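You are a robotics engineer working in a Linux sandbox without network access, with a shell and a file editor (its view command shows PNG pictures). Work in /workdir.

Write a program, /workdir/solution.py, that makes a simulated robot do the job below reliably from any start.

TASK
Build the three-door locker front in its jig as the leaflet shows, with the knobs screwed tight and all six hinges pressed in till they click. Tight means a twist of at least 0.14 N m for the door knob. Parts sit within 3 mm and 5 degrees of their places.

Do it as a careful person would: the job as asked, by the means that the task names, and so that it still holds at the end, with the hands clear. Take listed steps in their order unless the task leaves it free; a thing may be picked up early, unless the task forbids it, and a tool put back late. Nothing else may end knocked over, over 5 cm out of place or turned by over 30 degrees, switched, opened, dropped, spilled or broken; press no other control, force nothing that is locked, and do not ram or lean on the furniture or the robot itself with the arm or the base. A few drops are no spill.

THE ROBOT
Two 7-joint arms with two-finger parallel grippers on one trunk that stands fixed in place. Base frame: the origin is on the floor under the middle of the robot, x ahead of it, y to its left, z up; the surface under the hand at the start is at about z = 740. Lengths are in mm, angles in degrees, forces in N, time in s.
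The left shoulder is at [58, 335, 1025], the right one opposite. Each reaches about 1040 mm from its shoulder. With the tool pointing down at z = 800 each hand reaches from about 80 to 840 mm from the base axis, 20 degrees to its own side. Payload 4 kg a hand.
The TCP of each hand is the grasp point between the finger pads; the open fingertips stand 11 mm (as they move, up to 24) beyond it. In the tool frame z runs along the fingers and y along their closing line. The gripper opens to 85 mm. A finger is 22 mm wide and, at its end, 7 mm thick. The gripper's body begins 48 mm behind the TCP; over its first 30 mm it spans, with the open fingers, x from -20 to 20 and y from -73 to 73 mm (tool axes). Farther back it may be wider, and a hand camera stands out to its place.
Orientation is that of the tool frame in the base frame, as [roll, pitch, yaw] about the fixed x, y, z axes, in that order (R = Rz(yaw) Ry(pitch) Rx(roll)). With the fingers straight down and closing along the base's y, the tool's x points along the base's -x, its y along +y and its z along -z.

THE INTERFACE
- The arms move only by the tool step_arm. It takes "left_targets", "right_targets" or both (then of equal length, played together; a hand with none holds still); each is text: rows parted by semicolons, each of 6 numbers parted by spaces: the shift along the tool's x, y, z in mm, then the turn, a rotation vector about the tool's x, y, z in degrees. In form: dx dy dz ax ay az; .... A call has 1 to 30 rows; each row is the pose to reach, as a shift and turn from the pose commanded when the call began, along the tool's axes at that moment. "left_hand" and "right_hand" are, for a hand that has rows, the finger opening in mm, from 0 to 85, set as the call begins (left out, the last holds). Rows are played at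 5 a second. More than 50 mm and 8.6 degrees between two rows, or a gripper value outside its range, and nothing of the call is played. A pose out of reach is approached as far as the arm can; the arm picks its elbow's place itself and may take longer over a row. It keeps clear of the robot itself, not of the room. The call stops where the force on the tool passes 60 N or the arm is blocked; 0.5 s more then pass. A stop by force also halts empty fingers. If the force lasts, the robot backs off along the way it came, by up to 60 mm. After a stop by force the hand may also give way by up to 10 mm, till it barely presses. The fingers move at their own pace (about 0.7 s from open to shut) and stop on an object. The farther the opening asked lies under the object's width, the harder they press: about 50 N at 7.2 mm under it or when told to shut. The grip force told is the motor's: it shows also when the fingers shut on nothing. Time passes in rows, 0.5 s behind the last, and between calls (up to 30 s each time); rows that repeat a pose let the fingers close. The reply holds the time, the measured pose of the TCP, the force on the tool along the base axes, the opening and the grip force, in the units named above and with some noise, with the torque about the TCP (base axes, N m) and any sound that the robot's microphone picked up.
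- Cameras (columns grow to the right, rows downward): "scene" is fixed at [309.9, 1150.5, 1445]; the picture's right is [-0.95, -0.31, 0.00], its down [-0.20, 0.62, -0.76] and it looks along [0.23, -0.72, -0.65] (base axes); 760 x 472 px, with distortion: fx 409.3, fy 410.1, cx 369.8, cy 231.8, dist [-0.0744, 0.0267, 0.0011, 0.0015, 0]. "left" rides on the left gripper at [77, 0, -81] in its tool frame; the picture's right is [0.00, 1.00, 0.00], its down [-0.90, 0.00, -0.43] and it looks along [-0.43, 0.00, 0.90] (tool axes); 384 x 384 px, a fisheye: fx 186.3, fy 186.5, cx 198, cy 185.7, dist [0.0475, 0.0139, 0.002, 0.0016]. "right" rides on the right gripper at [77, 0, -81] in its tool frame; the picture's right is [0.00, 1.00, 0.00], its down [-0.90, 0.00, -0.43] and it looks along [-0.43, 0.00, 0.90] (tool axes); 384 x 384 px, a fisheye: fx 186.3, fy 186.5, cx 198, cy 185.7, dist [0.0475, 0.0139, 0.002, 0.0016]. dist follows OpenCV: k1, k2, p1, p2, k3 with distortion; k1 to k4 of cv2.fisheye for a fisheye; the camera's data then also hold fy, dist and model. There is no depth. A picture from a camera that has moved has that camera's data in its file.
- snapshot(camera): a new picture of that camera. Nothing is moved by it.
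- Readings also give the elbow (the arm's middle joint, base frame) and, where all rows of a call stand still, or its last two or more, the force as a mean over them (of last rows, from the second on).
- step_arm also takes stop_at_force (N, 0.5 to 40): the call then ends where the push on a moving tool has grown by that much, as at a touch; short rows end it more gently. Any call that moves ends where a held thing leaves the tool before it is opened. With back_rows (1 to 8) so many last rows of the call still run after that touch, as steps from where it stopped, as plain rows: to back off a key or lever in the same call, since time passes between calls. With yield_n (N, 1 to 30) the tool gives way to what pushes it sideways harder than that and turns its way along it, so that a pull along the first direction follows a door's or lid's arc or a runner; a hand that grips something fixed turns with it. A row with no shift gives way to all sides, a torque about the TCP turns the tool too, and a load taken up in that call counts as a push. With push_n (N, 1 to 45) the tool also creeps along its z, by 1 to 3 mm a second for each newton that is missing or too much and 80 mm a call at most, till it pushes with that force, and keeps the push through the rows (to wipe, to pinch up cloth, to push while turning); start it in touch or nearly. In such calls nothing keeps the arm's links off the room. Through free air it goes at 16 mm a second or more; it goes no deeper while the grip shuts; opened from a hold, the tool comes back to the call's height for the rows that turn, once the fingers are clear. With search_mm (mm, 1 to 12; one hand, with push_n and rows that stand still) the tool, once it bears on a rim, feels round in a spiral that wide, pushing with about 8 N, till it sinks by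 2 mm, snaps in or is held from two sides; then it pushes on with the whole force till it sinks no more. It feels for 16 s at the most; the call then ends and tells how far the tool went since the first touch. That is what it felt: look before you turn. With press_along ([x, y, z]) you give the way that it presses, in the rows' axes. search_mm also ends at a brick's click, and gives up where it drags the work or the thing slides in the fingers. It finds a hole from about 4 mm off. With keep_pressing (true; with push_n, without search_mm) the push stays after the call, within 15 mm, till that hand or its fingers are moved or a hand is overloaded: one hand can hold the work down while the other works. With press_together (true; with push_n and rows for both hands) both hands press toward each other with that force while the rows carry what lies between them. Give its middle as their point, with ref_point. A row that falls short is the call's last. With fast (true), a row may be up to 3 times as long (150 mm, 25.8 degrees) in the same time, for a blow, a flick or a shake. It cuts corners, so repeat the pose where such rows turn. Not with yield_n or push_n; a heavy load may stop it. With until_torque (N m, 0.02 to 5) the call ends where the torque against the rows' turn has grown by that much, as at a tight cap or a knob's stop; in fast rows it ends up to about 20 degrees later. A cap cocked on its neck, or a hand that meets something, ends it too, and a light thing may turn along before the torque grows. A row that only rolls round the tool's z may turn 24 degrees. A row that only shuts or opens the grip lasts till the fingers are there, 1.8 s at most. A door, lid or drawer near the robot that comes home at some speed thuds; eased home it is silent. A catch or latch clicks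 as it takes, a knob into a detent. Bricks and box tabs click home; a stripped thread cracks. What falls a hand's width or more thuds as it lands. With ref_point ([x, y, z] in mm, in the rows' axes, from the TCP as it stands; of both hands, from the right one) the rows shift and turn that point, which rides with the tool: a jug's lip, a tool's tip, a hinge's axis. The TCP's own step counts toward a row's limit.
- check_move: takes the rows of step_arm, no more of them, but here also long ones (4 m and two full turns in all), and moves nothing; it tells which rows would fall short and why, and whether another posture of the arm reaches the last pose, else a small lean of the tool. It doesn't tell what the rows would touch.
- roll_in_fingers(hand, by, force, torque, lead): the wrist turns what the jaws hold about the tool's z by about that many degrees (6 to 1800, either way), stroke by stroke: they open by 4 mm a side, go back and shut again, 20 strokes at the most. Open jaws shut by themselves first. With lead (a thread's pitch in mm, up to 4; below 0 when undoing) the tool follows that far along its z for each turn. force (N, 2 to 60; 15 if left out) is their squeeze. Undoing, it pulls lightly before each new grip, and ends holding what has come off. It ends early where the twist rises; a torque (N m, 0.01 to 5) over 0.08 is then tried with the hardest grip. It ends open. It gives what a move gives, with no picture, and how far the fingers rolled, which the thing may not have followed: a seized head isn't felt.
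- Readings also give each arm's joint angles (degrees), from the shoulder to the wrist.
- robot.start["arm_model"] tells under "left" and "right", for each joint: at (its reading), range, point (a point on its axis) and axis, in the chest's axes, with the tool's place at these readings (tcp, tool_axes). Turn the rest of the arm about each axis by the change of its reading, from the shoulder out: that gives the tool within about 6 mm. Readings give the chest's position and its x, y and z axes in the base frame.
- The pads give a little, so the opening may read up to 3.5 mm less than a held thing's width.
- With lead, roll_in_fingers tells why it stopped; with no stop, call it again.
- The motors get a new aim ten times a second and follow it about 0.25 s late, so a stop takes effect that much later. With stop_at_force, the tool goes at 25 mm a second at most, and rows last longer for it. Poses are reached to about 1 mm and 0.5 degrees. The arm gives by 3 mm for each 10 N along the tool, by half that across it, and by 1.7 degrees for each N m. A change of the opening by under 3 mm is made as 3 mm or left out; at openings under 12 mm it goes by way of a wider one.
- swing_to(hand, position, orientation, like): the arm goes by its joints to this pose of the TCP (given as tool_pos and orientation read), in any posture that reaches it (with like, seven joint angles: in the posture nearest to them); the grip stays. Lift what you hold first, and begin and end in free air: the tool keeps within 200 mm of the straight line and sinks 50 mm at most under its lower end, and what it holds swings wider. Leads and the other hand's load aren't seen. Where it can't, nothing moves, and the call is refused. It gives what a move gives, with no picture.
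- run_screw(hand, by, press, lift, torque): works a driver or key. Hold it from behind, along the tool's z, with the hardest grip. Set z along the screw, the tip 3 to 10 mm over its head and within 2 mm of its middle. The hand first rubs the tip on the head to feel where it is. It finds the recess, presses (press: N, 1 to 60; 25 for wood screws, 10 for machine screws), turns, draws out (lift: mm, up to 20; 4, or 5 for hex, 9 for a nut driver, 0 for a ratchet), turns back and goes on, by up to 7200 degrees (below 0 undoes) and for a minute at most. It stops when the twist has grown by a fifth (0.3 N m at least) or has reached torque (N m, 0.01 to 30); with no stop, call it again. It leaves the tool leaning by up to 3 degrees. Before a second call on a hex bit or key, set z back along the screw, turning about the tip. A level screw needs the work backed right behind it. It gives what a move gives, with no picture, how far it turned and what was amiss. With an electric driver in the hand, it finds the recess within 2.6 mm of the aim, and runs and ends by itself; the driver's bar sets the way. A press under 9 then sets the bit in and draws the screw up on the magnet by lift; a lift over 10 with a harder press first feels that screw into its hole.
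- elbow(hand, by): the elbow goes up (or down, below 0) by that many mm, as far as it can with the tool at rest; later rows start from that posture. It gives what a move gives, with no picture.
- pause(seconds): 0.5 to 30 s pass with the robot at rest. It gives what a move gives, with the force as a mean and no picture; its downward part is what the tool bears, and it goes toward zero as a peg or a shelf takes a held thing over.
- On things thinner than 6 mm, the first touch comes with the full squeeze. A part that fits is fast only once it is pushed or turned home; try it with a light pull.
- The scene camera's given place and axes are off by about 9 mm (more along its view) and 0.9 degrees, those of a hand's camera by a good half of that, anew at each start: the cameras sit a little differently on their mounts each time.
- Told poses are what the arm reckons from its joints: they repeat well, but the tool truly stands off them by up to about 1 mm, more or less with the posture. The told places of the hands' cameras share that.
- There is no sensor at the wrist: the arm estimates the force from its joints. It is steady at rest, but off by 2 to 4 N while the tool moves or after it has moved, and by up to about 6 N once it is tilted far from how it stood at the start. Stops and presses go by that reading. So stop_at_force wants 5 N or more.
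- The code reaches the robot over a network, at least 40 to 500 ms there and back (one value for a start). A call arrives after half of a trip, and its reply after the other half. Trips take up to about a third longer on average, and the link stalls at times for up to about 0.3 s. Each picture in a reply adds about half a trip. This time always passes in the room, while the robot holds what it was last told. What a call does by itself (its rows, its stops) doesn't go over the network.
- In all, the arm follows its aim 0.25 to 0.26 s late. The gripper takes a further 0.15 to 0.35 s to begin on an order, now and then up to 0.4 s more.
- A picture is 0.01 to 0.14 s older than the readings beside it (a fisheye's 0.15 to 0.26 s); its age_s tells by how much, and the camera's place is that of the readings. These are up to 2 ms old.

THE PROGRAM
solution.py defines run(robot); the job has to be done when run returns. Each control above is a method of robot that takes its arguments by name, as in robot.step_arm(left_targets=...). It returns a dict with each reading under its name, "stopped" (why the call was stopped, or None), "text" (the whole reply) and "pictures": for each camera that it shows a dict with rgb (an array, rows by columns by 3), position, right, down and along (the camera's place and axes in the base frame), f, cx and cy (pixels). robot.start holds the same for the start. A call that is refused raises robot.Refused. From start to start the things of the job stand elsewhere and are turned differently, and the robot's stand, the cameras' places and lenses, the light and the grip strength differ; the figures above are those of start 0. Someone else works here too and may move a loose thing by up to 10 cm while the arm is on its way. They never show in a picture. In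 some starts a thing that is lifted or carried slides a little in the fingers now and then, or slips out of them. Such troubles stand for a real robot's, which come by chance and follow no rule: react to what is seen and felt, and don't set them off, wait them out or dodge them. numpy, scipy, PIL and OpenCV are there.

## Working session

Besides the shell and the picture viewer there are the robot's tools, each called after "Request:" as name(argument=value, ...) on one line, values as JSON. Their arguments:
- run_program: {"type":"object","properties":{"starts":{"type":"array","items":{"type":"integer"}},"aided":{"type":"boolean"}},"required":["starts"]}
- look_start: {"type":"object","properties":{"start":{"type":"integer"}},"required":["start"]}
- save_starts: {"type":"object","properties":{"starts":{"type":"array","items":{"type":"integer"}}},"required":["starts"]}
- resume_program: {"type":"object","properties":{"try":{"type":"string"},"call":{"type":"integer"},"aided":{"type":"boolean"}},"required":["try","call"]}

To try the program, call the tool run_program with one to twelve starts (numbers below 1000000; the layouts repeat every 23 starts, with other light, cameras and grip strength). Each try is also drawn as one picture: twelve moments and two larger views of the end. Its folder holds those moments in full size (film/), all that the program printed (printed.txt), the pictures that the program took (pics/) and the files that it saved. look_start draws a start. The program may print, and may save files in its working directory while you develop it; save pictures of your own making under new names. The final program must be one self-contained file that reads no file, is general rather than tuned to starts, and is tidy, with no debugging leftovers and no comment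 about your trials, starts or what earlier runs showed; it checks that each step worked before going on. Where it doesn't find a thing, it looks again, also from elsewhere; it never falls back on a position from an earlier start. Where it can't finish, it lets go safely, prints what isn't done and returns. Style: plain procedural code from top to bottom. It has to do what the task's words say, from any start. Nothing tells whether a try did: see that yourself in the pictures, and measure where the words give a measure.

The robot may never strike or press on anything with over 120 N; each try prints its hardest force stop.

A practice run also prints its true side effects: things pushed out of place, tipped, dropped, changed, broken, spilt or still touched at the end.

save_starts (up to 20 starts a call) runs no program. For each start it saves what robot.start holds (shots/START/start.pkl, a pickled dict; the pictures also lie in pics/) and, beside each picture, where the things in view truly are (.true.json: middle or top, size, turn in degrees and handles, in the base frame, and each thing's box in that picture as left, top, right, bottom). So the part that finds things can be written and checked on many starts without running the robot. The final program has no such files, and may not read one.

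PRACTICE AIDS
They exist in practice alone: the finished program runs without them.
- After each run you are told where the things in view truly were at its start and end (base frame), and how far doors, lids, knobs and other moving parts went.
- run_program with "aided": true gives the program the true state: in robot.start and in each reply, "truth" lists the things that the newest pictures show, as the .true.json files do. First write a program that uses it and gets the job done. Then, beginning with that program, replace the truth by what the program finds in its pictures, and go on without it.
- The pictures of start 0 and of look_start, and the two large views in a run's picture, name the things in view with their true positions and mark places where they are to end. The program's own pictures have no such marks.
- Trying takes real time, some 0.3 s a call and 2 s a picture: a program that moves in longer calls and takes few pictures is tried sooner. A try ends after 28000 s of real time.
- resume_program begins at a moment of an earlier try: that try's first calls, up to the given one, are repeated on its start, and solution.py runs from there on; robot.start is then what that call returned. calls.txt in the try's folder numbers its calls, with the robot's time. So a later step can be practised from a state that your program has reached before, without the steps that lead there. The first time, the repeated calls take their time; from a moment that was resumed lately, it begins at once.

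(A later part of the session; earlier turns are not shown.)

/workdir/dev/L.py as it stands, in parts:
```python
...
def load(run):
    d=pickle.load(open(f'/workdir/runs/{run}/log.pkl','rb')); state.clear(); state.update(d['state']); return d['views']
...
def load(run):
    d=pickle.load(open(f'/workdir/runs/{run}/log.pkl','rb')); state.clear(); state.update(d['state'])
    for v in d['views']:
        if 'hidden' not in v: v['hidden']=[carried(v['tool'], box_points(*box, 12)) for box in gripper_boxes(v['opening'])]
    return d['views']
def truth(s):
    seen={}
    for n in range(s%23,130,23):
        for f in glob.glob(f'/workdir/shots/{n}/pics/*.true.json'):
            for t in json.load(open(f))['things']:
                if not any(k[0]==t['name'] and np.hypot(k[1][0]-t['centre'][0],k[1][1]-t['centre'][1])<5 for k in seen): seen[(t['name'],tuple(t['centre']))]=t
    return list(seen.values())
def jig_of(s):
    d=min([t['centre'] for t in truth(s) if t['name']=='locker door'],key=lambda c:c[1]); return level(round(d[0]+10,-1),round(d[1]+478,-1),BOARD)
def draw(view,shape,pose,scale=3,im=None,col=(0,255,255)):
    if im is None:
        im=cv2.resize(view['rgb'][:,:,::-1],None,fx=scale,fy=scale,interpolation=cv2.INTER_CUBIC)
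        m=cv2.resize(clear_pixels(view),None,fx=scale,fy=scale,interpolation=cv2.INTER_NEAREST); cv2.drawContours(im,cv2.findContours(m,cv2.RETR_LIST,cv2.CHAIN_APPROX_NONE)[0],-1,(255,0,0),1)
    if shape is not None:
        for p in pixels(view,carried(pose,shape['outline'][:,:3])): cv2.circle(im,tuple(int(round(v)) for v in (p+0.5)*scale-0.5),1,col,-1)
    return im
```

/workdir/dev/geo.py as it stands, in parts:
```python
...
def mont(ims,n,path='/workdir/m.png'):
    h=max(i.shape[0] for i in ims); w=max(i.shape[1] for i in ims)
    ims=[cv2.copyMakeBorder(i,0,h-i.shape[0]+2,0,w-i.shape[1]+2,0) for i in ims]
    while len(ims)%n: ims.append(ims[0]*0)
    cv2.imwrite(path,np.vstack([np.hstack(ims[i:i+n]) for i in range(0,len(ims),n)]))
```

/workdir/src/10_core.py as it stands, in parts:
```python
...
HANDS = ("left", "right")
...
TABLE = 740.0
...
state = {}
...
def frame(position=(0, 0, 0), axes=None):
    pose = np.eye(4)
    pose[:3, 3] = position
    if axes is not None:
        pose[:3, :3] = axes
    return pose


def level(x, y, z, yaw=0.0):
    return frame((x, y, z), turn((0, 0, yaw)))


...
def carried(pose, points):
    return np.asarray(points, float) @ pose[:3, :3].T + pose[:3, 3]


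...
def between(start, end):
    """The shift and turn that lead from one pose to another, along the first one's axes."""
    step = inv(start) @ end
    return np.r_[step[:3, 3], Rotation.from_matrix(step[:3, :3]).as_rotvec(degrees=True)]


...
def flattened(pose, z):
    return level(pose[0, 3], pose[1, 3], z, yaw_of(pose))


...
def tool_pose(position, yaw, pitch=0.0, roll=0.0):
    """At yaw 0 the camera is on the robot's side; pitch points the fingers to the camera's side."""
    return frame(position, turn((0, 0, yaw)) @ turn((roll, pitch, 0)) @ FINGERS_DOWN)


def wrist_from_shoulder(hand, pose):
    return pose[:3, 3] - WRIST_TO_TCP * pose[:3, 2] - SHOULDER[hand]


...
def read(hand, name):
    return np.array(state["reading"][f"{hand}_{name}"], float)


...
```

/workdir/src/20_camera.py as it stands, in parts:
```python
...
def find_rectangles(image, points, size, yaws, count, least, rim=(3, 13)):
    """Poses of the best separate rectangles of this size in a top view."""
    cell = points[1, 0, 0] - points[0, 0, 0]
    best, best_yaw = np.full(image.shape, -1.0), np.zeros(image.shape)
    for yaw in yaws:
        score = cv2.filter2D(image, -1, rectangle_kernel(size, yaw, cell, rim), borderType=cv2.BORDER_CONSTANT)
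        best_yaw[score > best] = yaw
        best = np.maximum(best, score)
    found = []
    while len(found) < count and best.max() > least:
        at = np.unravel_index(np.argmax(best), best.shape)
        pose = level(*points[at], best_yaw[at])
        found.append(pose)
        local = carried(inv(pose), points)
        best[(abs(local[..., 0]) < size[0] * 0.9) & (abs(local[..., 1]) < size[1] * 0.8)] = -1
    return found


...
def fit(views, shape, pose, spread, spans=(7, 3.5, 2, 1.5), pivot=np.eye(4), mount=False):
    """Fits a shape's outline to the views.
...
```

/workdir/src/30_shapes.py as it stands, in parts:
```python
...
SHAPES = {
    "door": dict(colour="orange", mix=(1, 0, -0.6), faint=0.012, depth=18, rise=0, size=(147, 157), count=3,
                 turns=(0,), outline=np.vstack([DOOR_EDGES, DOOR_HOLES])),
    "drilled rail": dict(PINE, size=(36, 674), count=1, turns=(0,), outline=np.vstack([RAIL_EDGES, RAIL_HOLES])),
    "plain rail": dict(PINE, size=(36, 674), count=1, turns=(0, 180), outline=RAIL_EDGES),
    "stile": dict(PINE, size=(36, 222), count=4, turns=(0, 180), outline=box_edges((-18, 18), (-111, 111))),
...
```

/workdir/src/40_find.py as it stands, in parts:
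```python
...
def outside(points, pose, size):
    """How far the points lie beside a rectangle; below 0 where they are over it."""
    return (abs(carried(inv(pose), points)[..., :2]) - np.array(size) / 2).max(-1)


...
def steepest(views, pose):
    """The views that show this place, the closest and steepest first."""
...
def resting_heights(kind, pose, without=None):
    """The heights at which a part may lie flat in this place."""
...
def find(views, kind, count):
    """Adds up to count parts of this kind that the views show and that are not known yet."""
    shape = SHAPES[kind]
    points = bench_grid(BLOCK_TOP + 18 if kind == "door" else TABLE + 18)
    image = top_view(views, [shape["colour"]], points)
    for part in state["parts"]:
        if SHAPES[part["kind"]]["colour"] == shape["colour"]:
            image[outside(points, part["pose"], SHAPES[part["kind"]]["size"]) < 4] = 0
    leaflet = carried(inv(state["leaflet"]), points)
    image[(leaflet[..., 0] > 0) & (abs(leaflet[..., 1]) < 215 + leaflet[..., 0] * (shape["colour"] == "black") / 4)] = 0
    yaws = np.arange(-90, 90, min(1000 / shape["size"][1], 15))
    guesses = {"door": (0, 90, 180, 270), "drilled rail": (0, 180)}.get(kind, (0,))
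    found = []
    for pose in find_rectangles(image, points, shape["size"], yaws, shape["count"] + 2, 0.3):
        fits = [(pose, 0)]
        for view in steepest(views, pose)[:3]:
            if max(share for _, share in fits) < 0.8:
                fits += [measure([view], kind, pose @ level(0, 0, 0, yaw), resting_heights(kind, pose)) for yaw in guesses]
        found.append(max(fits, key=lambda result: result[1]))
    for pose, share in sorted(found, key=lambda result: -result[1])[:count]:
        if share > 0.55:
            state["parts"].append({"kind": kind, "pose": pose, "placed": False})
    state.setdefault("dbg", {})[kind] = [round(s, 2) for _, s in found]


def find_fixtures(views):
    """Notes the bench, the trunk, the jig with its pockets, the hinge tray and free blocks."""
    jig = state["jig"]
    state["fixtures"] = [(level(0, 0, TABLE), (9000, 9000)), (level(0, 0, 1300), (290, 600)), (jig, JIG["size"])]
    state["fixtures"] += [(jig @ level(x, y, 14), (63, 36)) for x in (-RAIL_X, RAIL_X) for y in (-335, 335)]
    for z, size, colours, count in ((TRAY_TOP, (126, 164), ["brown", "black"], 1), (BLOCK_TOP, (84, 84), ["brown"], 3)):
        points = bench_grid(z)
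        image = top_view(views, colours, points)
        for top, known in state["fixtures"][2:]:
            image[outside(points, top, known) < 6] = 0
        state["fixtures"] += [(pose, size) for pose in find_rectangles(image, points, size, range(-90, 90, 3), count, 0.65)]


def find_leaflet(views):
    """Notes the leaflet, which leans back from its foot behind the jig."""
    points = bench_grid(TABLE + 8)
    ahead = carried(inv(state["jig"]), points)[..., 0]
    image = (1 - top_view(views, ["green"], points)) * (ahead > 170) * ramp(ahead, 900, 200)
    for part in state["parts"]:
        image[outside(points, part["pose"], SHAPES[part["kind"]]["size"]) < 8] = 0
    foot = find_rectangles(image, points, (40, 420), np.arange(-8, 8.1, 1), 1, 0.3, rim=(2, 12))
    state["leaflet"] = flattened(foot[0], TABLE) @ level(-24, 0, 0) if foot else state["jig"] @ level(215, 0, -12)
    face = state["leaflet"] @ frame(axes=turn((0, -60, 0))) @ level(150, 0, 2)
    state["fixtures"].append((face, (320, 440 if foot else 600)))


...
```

```bash
cd /workdir; python3 - <<'E'
s=open('src/20_camera.py').read()
s=s.replace('''"""Poses of the best separate rectangles of this size in a top view."""''','''"""Poses and scores of the best separate rectangles of this size in a top view."""''').replace("found.append(pose)","found.append((pose, best[at]))")
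open('src/20_camera.py','w').write(s)
s=open('src/40_find.py').read()
s=s.replace('''    for pose in find_rectangles(image, points, shape["size"], yaws, shape["count"] + 2, 0.3):''','''    for pose, score in find_rectangles(image, points, shape["size"], yaws, shape["count"] + 2, 0.3):''')
s=s.replace('''        found.append(max(fits, key=lambda result: result[1]))
''','''        pose, share = max(fits, key=lambda result: result[1])
        found.append((pose, (2 * share + score) / 3))
''')
s=s.replace('''        state["fixtures"] += [(pose, size) for pose in find_rectangles''','''        state["fixtures"] += [(pose, size) for pose, _ in find_rectangles''')
s=s.replace('''    state["leaflet"] = flattened(foot[0], TABLE) @ level(-24, 0, 0) if foot else state["jig"] @ level(215, 0, -12)
''','''    state["leaflet"] = state["jig"] @ level(215, 0, -12)
    if foot:
        rough = flattened(foot[0][0], TABLE) @ level(-24, 0, 0)
        state["leaflet"] = fit(steepest(views, rough)[:2], LEAFLET_FOOT, rough, (20, 0, 0, 0, 0, 5), (24, 12, 5, 2))[0]
''')
open('src/40_find.py','w').write(s)
s=open('src/30_shapes.py').read()
s+='''LEAFLET_FOOT = dict(mix=(1, -0.7, 0), faint=0.01, outline=np.array([[0, y, 0, -1, 0, 0, 1, 2] for y in range(-190, 191, 5)]))
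'''
open('src/30_shapes.py','w').write(s)
E
export OMP_NUM_THREADS=1; (python3 dev/chkfind.py 010_start{0,1,2,3,4,5} > /tmp/a &  python3 dev/chkfind.py 010_start{6,7,8,9,10,11} >/tmp/b; wait; cat /tmp/a /tmp/b); python3 - <<'E'
exec(open('/workdir/dev/L.py').read())
V=load('010_start6'); state['cast']={h:np.zeros(2) for h in HANDS}; P=level(755,872,758,-31); ims=[]
for v in steepest(V,P)[:3]:
  for sp in ((6,3,2,1.5),(14,7,3.5,2,1.5)):
    p,q=fit([v],SHAPES['stile'],P,(8,8,0,0,0,4),sp); print(between(level(751,864,758,-32),p),q); ims.append(draw(v,SHAPES['stile'],p,3)[:500,:600])
mont(ims,2)
E
```

```text
0 [248.  44.   0.] {'door': [np.float64(0.93), 0], 'dril': [np.float64(0.94), np.float64(0.59)], 'plai': [np.float64(0.9), np.float64(0.45)], 'stil': [np.float64(0.94), np.float64(0.61)], 'hing': [np.float64(0.81), np.float64(0.49)], 'knob': [np.float64(0.79), np.float64(0.52)]} [] 13
1 [250. -34.  -1.] {'door': [np.float64(0.92), 0], 'dril': [np.float64(0.93), np.float64(0.59)], 'plai': [np.float64(0.85), np.float64(0.46)], 'stil': [np.float64(0.96), np.float64(0.65)], 'hing': [np.float64(0.8), np.float64(0.44)], 'knob': [np.float64(0.86), np.float64(0.52)]} [] 12
2 [244.  25.   3.] {'door': [np.float64(0.89), 0], 'dril': [np.float64(0.87), np.float64(0.56)], 'plai': [np.float64(0.84), np.float64(0.39)], 'stil': [np.float64(0.96), np.float64(0.4)], 'hing': [np.float64(0.82), np.float64(0.5)], 'knob': [np.float64(0.85), np.float64(0.61)]} [] 12
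3 [226.  25.   3.] {'door': [np.float64(0.93), 0], 'dril': [np.float64(0.89), np.float64(0.5)], 'plai': [np.float64(0.84), np.float64(0.29)], 'stil': [np.float64(0.96), np.float64(0.45)], 'hing': [np.float64(0.81), np.float64(0.42)], 'knob': [np.float64(0.69), np.float64(0.43)]} [] 12
4 [230.  71.  -1.] {'door': [np.float64(0.9), 0], 'dril': [np.float64(0.86), np.float64(0.53)], 'plai': [np.float64(0.89), np.float64(0.31)], 'stil': [np.float64(0.96), np.float64(0.55)], 'hing': [np.float64(0.83), np.float64(0.45)], 'knob': [np.float64(0.83), np.float64(0.4)]} [] 11
5 [230.  27.  -2.] {'door': [np.float64(0.92), 0], 'dril': [np.float64(0.79), np.float64(0.51)], 'plai': [np.float64(0.83), np.float64(0.4)], 'stil': [np.float64(0.96), np.float64(0.56)], 'hing': [np.float64(0.82), np.float64(0.52)], 'knob': [np.float64(0.83), np.float64(0.46)]} [] 12
6 [229. -46.   1.] {'door': [np.float64(0.89), 0], 'dril': [np.float64(0.89), np.float64(0.57)], 'plai': [np.float64(0.87), np.float64(0.28)], 'stil': [np.float64(0.48), np.float64(0.46)], 'hing': [np.float64(0.84), np.float64(0.47)], 'knob': [np.float64(0.8), np.float64(0.56)]} ['MISSING stile', 'stile d351.2 y24.7 t0.0 z758'] 12
7 [239. -23.   5.] {'door': [np.float64(0.93), 0], 'dril': [np.float64(0.91), np.float64(0.54)], 'plai': [np.float64(0.82), np.float64(0.4)], 'stil': [np.float64(0.97), np.float64(0.59)], 'hing': [np.float64(0.84), np.float64(0.44)], 'knob': [np.float64(0.86), np.float64(0.63)]} [] 13
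8 [218.   6.  -0.] {'door': [np.float64(0.87), 0], 'dril': [np.float64(0.85), np.float64(0.58)], 'plai': [np.float64(0.87), np.float64(0.47)], 'stil': [np.float64(0.97), np.float64(0.28)], 'hing': [np.float64(0.79), np.float64(0.49)], 'knob': [np.float64(0.84), np.float64(0.46)]} [] 11
9 [242.   2.   2.] {'door': [np.float64(0.88), 0], 'dril': [np.float64(0.7), np.float64(0.52)], 'plai': [np.float64(0.74), np.float64(0.27)], 'stil': [np.float64(0.93), np.float64(0.71)], 'hing': [np.float64(0.82), np.float64(0.43)], 'knob': [np.float64(0.73), np.float64(0.52)]} [] 12
10 [249. -17.  -4.] {'door': [np.float64(0.87), 0], 'dril': [np.float64(0.83), np.float64(0.5)], 'plai': [np.float64(0.85), np.float64(0.44)], 'stil': [np.float64(0.92), np.float64(0.6)], 'hing': [np.float64(0.81), np.float64(0.44)], 'knob': [np.float64(0.78), np.float64(0.65)]} ['hinge d3.4 y1.3 t6.7 z751'] 11
11 [242. -24.  -4.] {'door': [np.float64(0.88), 0], 'dril': [np.float64(0.84), np.float64(0.57)], 'plai': [np.float64(0.87), np.float64(0.59)], 'stil': [np.float64(0.82), np.float64(0.6)], 'hing': [np.float64(0.85), np.float64(0.53)], 'knob': [np.float64(0.85), np.float64(0.65)]} ['door d1.2 y-0.1 t6.7 z766'] 12
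[-0.47  8.9   0.    0.    0.   -0.05] 0.25051282051282053
[-0.55  0.36  0.    0.    0.   -0.02] 0.9053846153846155
```

View /workdir/m.png

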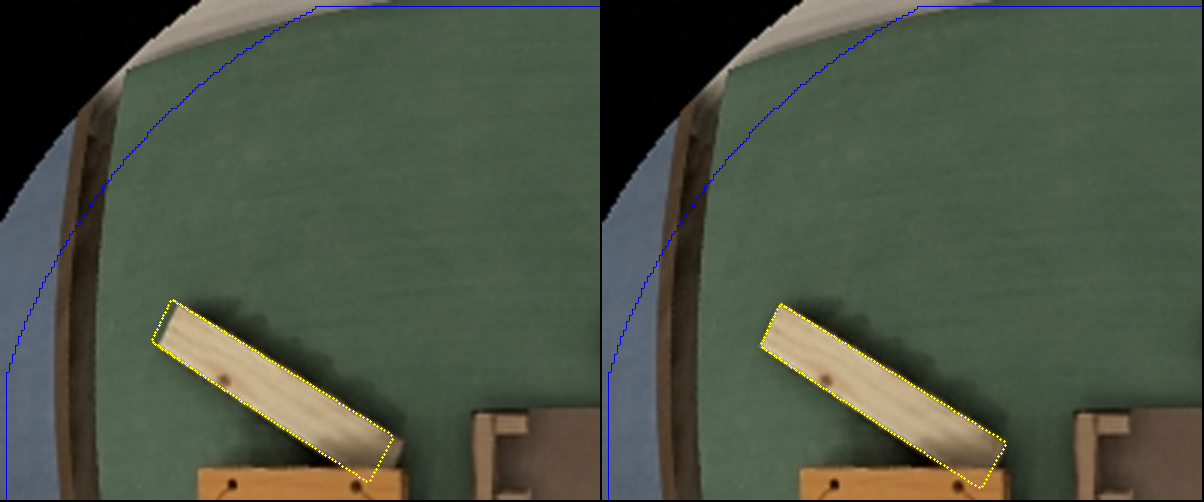

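```bash
cd /workdir; python3 - <<'E'
s=open('src/40_find.py').read()
s=s.replace('''    guesses = {"door": (0, 90, 180, 270), "drilled rail": (0, 180)}.get(kind, (0,))
''','''    guesses = [level(0, 0, 0, yaw) for yaw in {"door": (0, 90, 180, 270), "drilled rail": (0, 180)}.get(kind, (0,))]
    guesses += [level(0, y, 0) for y in (-20, 20) if kind == "stile"]
''').replace('pose @ level(0, 0, 0, yaw), resting_heights(kind, pose)) for yaw in guesses]','pose @ guess, resting_heights(kind, pose)) for guess in guesses]').replace("[round(s, 2) for","[round(float(s), 2) for")
open('src/40_find.py','w').write(s)
E
python3 - <<'E'
exec(open('/workdir/dev/L.py').read())
for s in range(23):
    J=jig_of(s); out=[]
    for t in truth(s):
        if t['name']!='stile': continue
        P=level(*t['centre'][:2],758,t['yaw']); best=None
        for roll in range(0,41,1):
            for h in HANDS:
                for yaw in (90,270):
                    for sg in (1,-1):
                        for pitch in range(0,41,10):
                            for a in range(-60,61,20):
                                g=tool_pose((0,a,-8),yaw,pitch,roll*sg); g=P@g@frame((0,0,-23))
                                if np.linalg.norm(wrist_from_shoulder(h,g))<712:
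                                    gp=outside(carried(P,(0,a,0)),J,(250,706))-18
                                    if best is None or gp>best[4]: best=(h[0],roll,pitch,a,round(gp))
            if best: break
        if best[1]>0 or best[4]<12: out.append((t['centre'][:2],t['yaw'],best))
    print(s,J[:2,3],out,len([t for t in truth(s) if t['name']=='stile']))
E
```

```text
0 [550. 260.] [] 4
1 [500. 310.] [] 4
2 [600. 310.] [([890.0, 757.0], -13.0, ('l', 16, 40, -60, 134)), ([764.0, 468.0], 4.0, ('l', 1, 10, -60, 25)), ([815.0, -112.0], -174.0, ('l', 8, 40, -60, 66))] 4
3 [550. 260.] [([817.0, -200.0], -10.0, ('r', 3, 40, -60, 148))] 4
4 [600. 160.] [] 4
5 [500. 210.] [] 4
6 [600. 360.] [] 4
7 [600. 260.] [([816.0, 641.0], 21.0, ('l', 19, 0, -60, 95)), ([753.0, 399.0], -179.0, ('l', 0, 20, 60, 11)), ([747.0, 60.0], 0.0, ('l', 0, 10, 60, 4))] 4
8 [550. 310.] [([792.0, 738.0], 19.0, ('l', 21, 0, -60, 119))] 4
9 [500. 260.] [] 4
10 [600. 310.] [([750.0, 430.0], 3.0, ('l', 0, 20, -60, 10)), ([791.0, 147.0], 2.0, ('l', 3, 40, -40, 49)), ([881.0, -114.0], -171.0, ('l', 19, 40, -60, 129))] 4
11 [600. 260.] [([825.0, 661.0], 171.0, ('l', 3, 40, 60, 73)), ([771.0, 120.0], -5.0, ('r', 1, 40, -60, 23))] 4
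12 [550. 160.] [] 4
13 [600. 260.] [([820.0, 697.0], -156.0, ('l', 24, 10, -60, 121)), ([766.0, 175.0], -3.0, ('l', 1, 10, 60, 26)), ([815.0, -262.0], 172.0, ('r', 5, 20, 60, 210))] 4
14 [550. 210.] [([831.0, 651.0], 56.0, ('l', 2, 40, 60, 104))] 4
15 [550. 310.] [([769.0, 678.0], -134.0, ('l', 6, 40, 0, 76))] 4
16 [600. 210.] [] 4
17 [650. 160.] [([855.0, 335.0], -2.0, ('l', 15, 0, -20, 61)), ([973.0, -185.0], -8.0, ('r', 34, 20, -60, 172)), ([845.0, -199.0], 13.0, ('l', 15, 40, 60, 39))] 4
18 [550. 260.] [([855.0, 659.0], 18.0, ('l', 27, 0, -60, 181))] 4
19 [550. 260.] [] 4
20 [500. 210.] [] 4
21 [550. 260.] [] 4
22 [500. 160.] [] 4
```

```bash
cd /workdir; ls; wc -l src/*; cat src/10_core.py
```

```text
dev
m.png
m2.png
pics
runs
shots
solution.py
src
start0
tab.py
  202 src/10_core.py
  270 src/20_camera.py
   42 src/30_shapes.py
  135 src/40_find.py
  649 total
"""Builds the three-door locker front: rails, stiles, doors, knobs, hinges.

Lengths are in mm and angles in degrees. A pose is a 4 x 4 matrix in the base frame. A part's
frame lies in the middle of its top face, with z up and y along its length.
"""
import cv2
import numpy as np
from scipy.ndimage import gaussian_filter1d, map_coordinates, spline_filter
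from scipy.optimize import least_squares, linear_sum_assignment
from scipy.spatial.transform import Rotation

HANDS = ("left", "right")
SIDE = {"left": 1, "right": -1}
SHOULDER = {"left": np.array([58.0, 335, 1025]), "right": np.array([58.0, -335, 1025])}
WRIST_TO_TCP = 310
REACH = (262, 716)                      # of the wrist from the shoulder
TABLE = 740.0
UP = np.array([0.0, 0, 1])

state = {}


class Trouble(Exception):
    """A step did not work out; the caller may try it again."""


# ------------------------------------------------------------------------------------ geometry

def turn(vector):
    return Rotation.from_rotvec(np.asarray(vector, float), degrees=True).as_matrix()


def frame(position=(0, 0, 0), axes=None):
    pose = np.eye(4)
    pose[:3, 3] = position
    if axes is not None:
        pose[:3, :3] = axes
    return pose


def level(x, y, z, yaw=0.0):
    return frame((x, y, z), turn((0, 0, yaw)))


def inv(pose):
    return np.linalg.inv(pose)


def carried(pose, points):
    return np.asarray(points, float) @ pose[:3, :3].T + pose[:3, 3]


def shifted(pose, dx=0.0, dy=0.0, dz=0.0):
    return frame((dx, dy, dz)) @ pose


def nudged(pose, six):
    """The pose shifted and turned along its own axes."""
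    return pose @ frame(six[:3], turn(six[3:6]))


def between(start, end):
    """The shift and turn that lead from one pose to another, along the first one's axes."""
    step = inv(start) @ end
    return np.r_[step[:3, 3], Rotation.from_matrix(step[:3, :3]).as_rotvec(degrees=True)]


def yaw_of(pose):
    return np.degrees(np.arctan2(pose[1, 0] - pose[0, 1], pose[0, 0] + pose[1, 1]))


def tilt_of(pose):
    return np.degrees(np.arccos(np.clip(pose[2, 2], -1, 1)))


def flattened(pose, z):
    return level(pose[0, 3], pose[1, 3], z, yaw_of(pose))


def gap(first, second):
    return float(np.hypot(*(first[:2, 3] - second[:2, 3])))


def heading(angle):
    return np.array([np.cos(np.radians(angle)), np.sin(np.radians(angle))])


def wrap(angle, period=360):
    return (angle + period / 2) % period - period / 2


# -------------------------------------------------------------------------------------- motion

FINGERS_DOWN = np.diag([-1.0, 1, -1])


def tool_pose(position, yaw, pitch=0.0, roll=0.0):
    """At yaw 0 the camera is on the robot's side; pitch points the fingers to the camera's side."""
    return frame(position, turn((0, 0, yaw)) @ turn((roll, pitch, 0)) @ FINGERS_DOWN)


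def wrist_from_shoulder(hand, pose):
    return pose[:3, 3] - WRIST_TO_TCP * pose[:3, 2] - SHOULDER[hand]


def wrist_twist(hand, pose, near=180):
    """The wrist's twist, which runs from 0 to 360 between its stops, and the yaw that goes with it."""
    arm = wrist_from_shoulder(hand, pose)
    bearing = np.degrees(np.arctan2(arm[1], arm[0]))
    twist = near + wrap(SIDE[hand] * (yaw_of(pose[:3, :3] @ FINGERS_DOWN) - bearing) - near)
    return twist, bearing + SIDE[hand] * twist


def tool_angles(hand, pose, near=180):
    yaw = wrist_twist(hand, pose, near)[1]
    roll, pitch, _ = Rotation.from_matrix(turn((0, 0, -yaw)) @ pose[:3, :3] @ FINGERS_DOWN).as_rotvec(degrees=True)
    return np.array([yaw, pitch, roll])


def reaches(hand, pose, spare=0):
    arm = wrist_from_shoulder(hand, pose)
    return (REACH[0] + spare <= np.linalg.norm(arm) <= REACH[1] - spare and arm[0] > 60
            and abs(wrist_twist(hand, pose)[0] - 180) <= 155 - spare)


def within_reach(hand, pose):
    """The pose, shifted level toward or away from the shoulder as far as the reach demands."""
    arm = wrist_from_shoulder(hand, pose)
    wanted = np.clip(np.linalg.norm(arm), REACH[0] + 1, REACH[1] - 1)
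    return shifted(pose, *(arm[:2] * (np.sqrt(max(wanted ** 2 - arm[2] ** 2, 1)) / np.hypot(*arm[:2]) - 1)))


def tip_length(opening):
    """How far the fingertips stand beyond the TCP."""
    return float(np.interp(opening, (0, 15, 30, 45, 60, 72, 85), (24.3, 24.3, 23.5, 21.9, 19, 15.7, 11)))


def order(control, **arguments):
    reply = getattr(state["robot"], control)(**arguments)
    if "left_tool_pos" in reply:
        state["reading"] = reply
    return reply


def read(hand, name):
    return np.array(state["reading"][f"{hand}_{name}"], float)


def tool(hand):
    axes = Rotation.from_euler("xyz", read(hand, "orientation"), degrees=True).as_matrix()
    return frame(read(hand, "tool_pos"), axes)


def play(hand, poses, opening=None, **options):
    """Runs through the poses, which count from where the tool is now. Returns the reply."""
    start = tool(hand)
    options[f"{hand}_targets"] = ";".join(" ".join(f"{v:.3f}" for v in between(start, p)) for p in poses)
    if opening is not None:
        options[f"{hand}_hand"] = float(np.clip(opening, 0, 85))
    return order("step_arm", **options)


def path(hand, goals, pace):
    """Poses on straight ways from goal to goal that keep the wrist between its stops."""
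    poses, start = [], tool(hand)
    angles = tool_angles(hand, start, 180 - read(hand, "joint angles")[6])
    for goal in goals:
        span, swing = goal[:3, 3] - start[:3, 3], tool_angles(hand, goal) - angles
        count = int(max(1, np.ceil(np.linalg.norm(span) / pace), np.ceil(np.linalg.norm(swing) / min(8, pace / 4))))
        poses += [within_reach(hand, tool_pose(start[:3, 3] + share * span, *(angles + share * swing)))
                  for share in np.arange(1, count) / count] + [goal]
        start, angles = goal, angles + swing
    return poses


def move(hand, *goals, opening=None, pace=40, hold=0):
    """Goes through free air by way of the goals; raises Trouble if the tool does not get there."""
    poses = path(hand, goals, pace) + [goals[-1]] * hold
    while poses:
        count = len(poses) if len(poses) <= 30 else 24
        turned = [np.linalg.norm(between(tool(hand), p)[3:]) > 165 for p in poses[:count]]
        count = turned.index(True) if any(turned) else count
        reply = play(hand, poses[:count], opening)
        miss = between(tool(hand), poses[count - 1])
        if reply["stopped"] or np.linalg.norm(miss[:3]) > 8 or np.linalg.norm(miss[3:]) > 4:
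            raise Trouble(f"the {hand} hand was stopped on its way ({reply['stopped']})")
        poses, opening = poses[count:], None


def set_fingers(hand, opening):
    play(hand, [tool(hand)], opening)
    return float(read(hand, "width"))


def feel(hand, goal, force=7, pace=3.0):
    """Goes slowly straight to the goal. Returns whether a touch ended the move."""
    start = tool(hand)
    step = between(start, goal)
    count = int(np.clip(np.ceil(np.linalg.norm(step[:3]) / pace), 1, 30))
    rows = [nudged(start, step * k / count) for k in range(1, count + 1)]
    return bool(play(hand, rows, stop_at_force=force)["stopped"])
```

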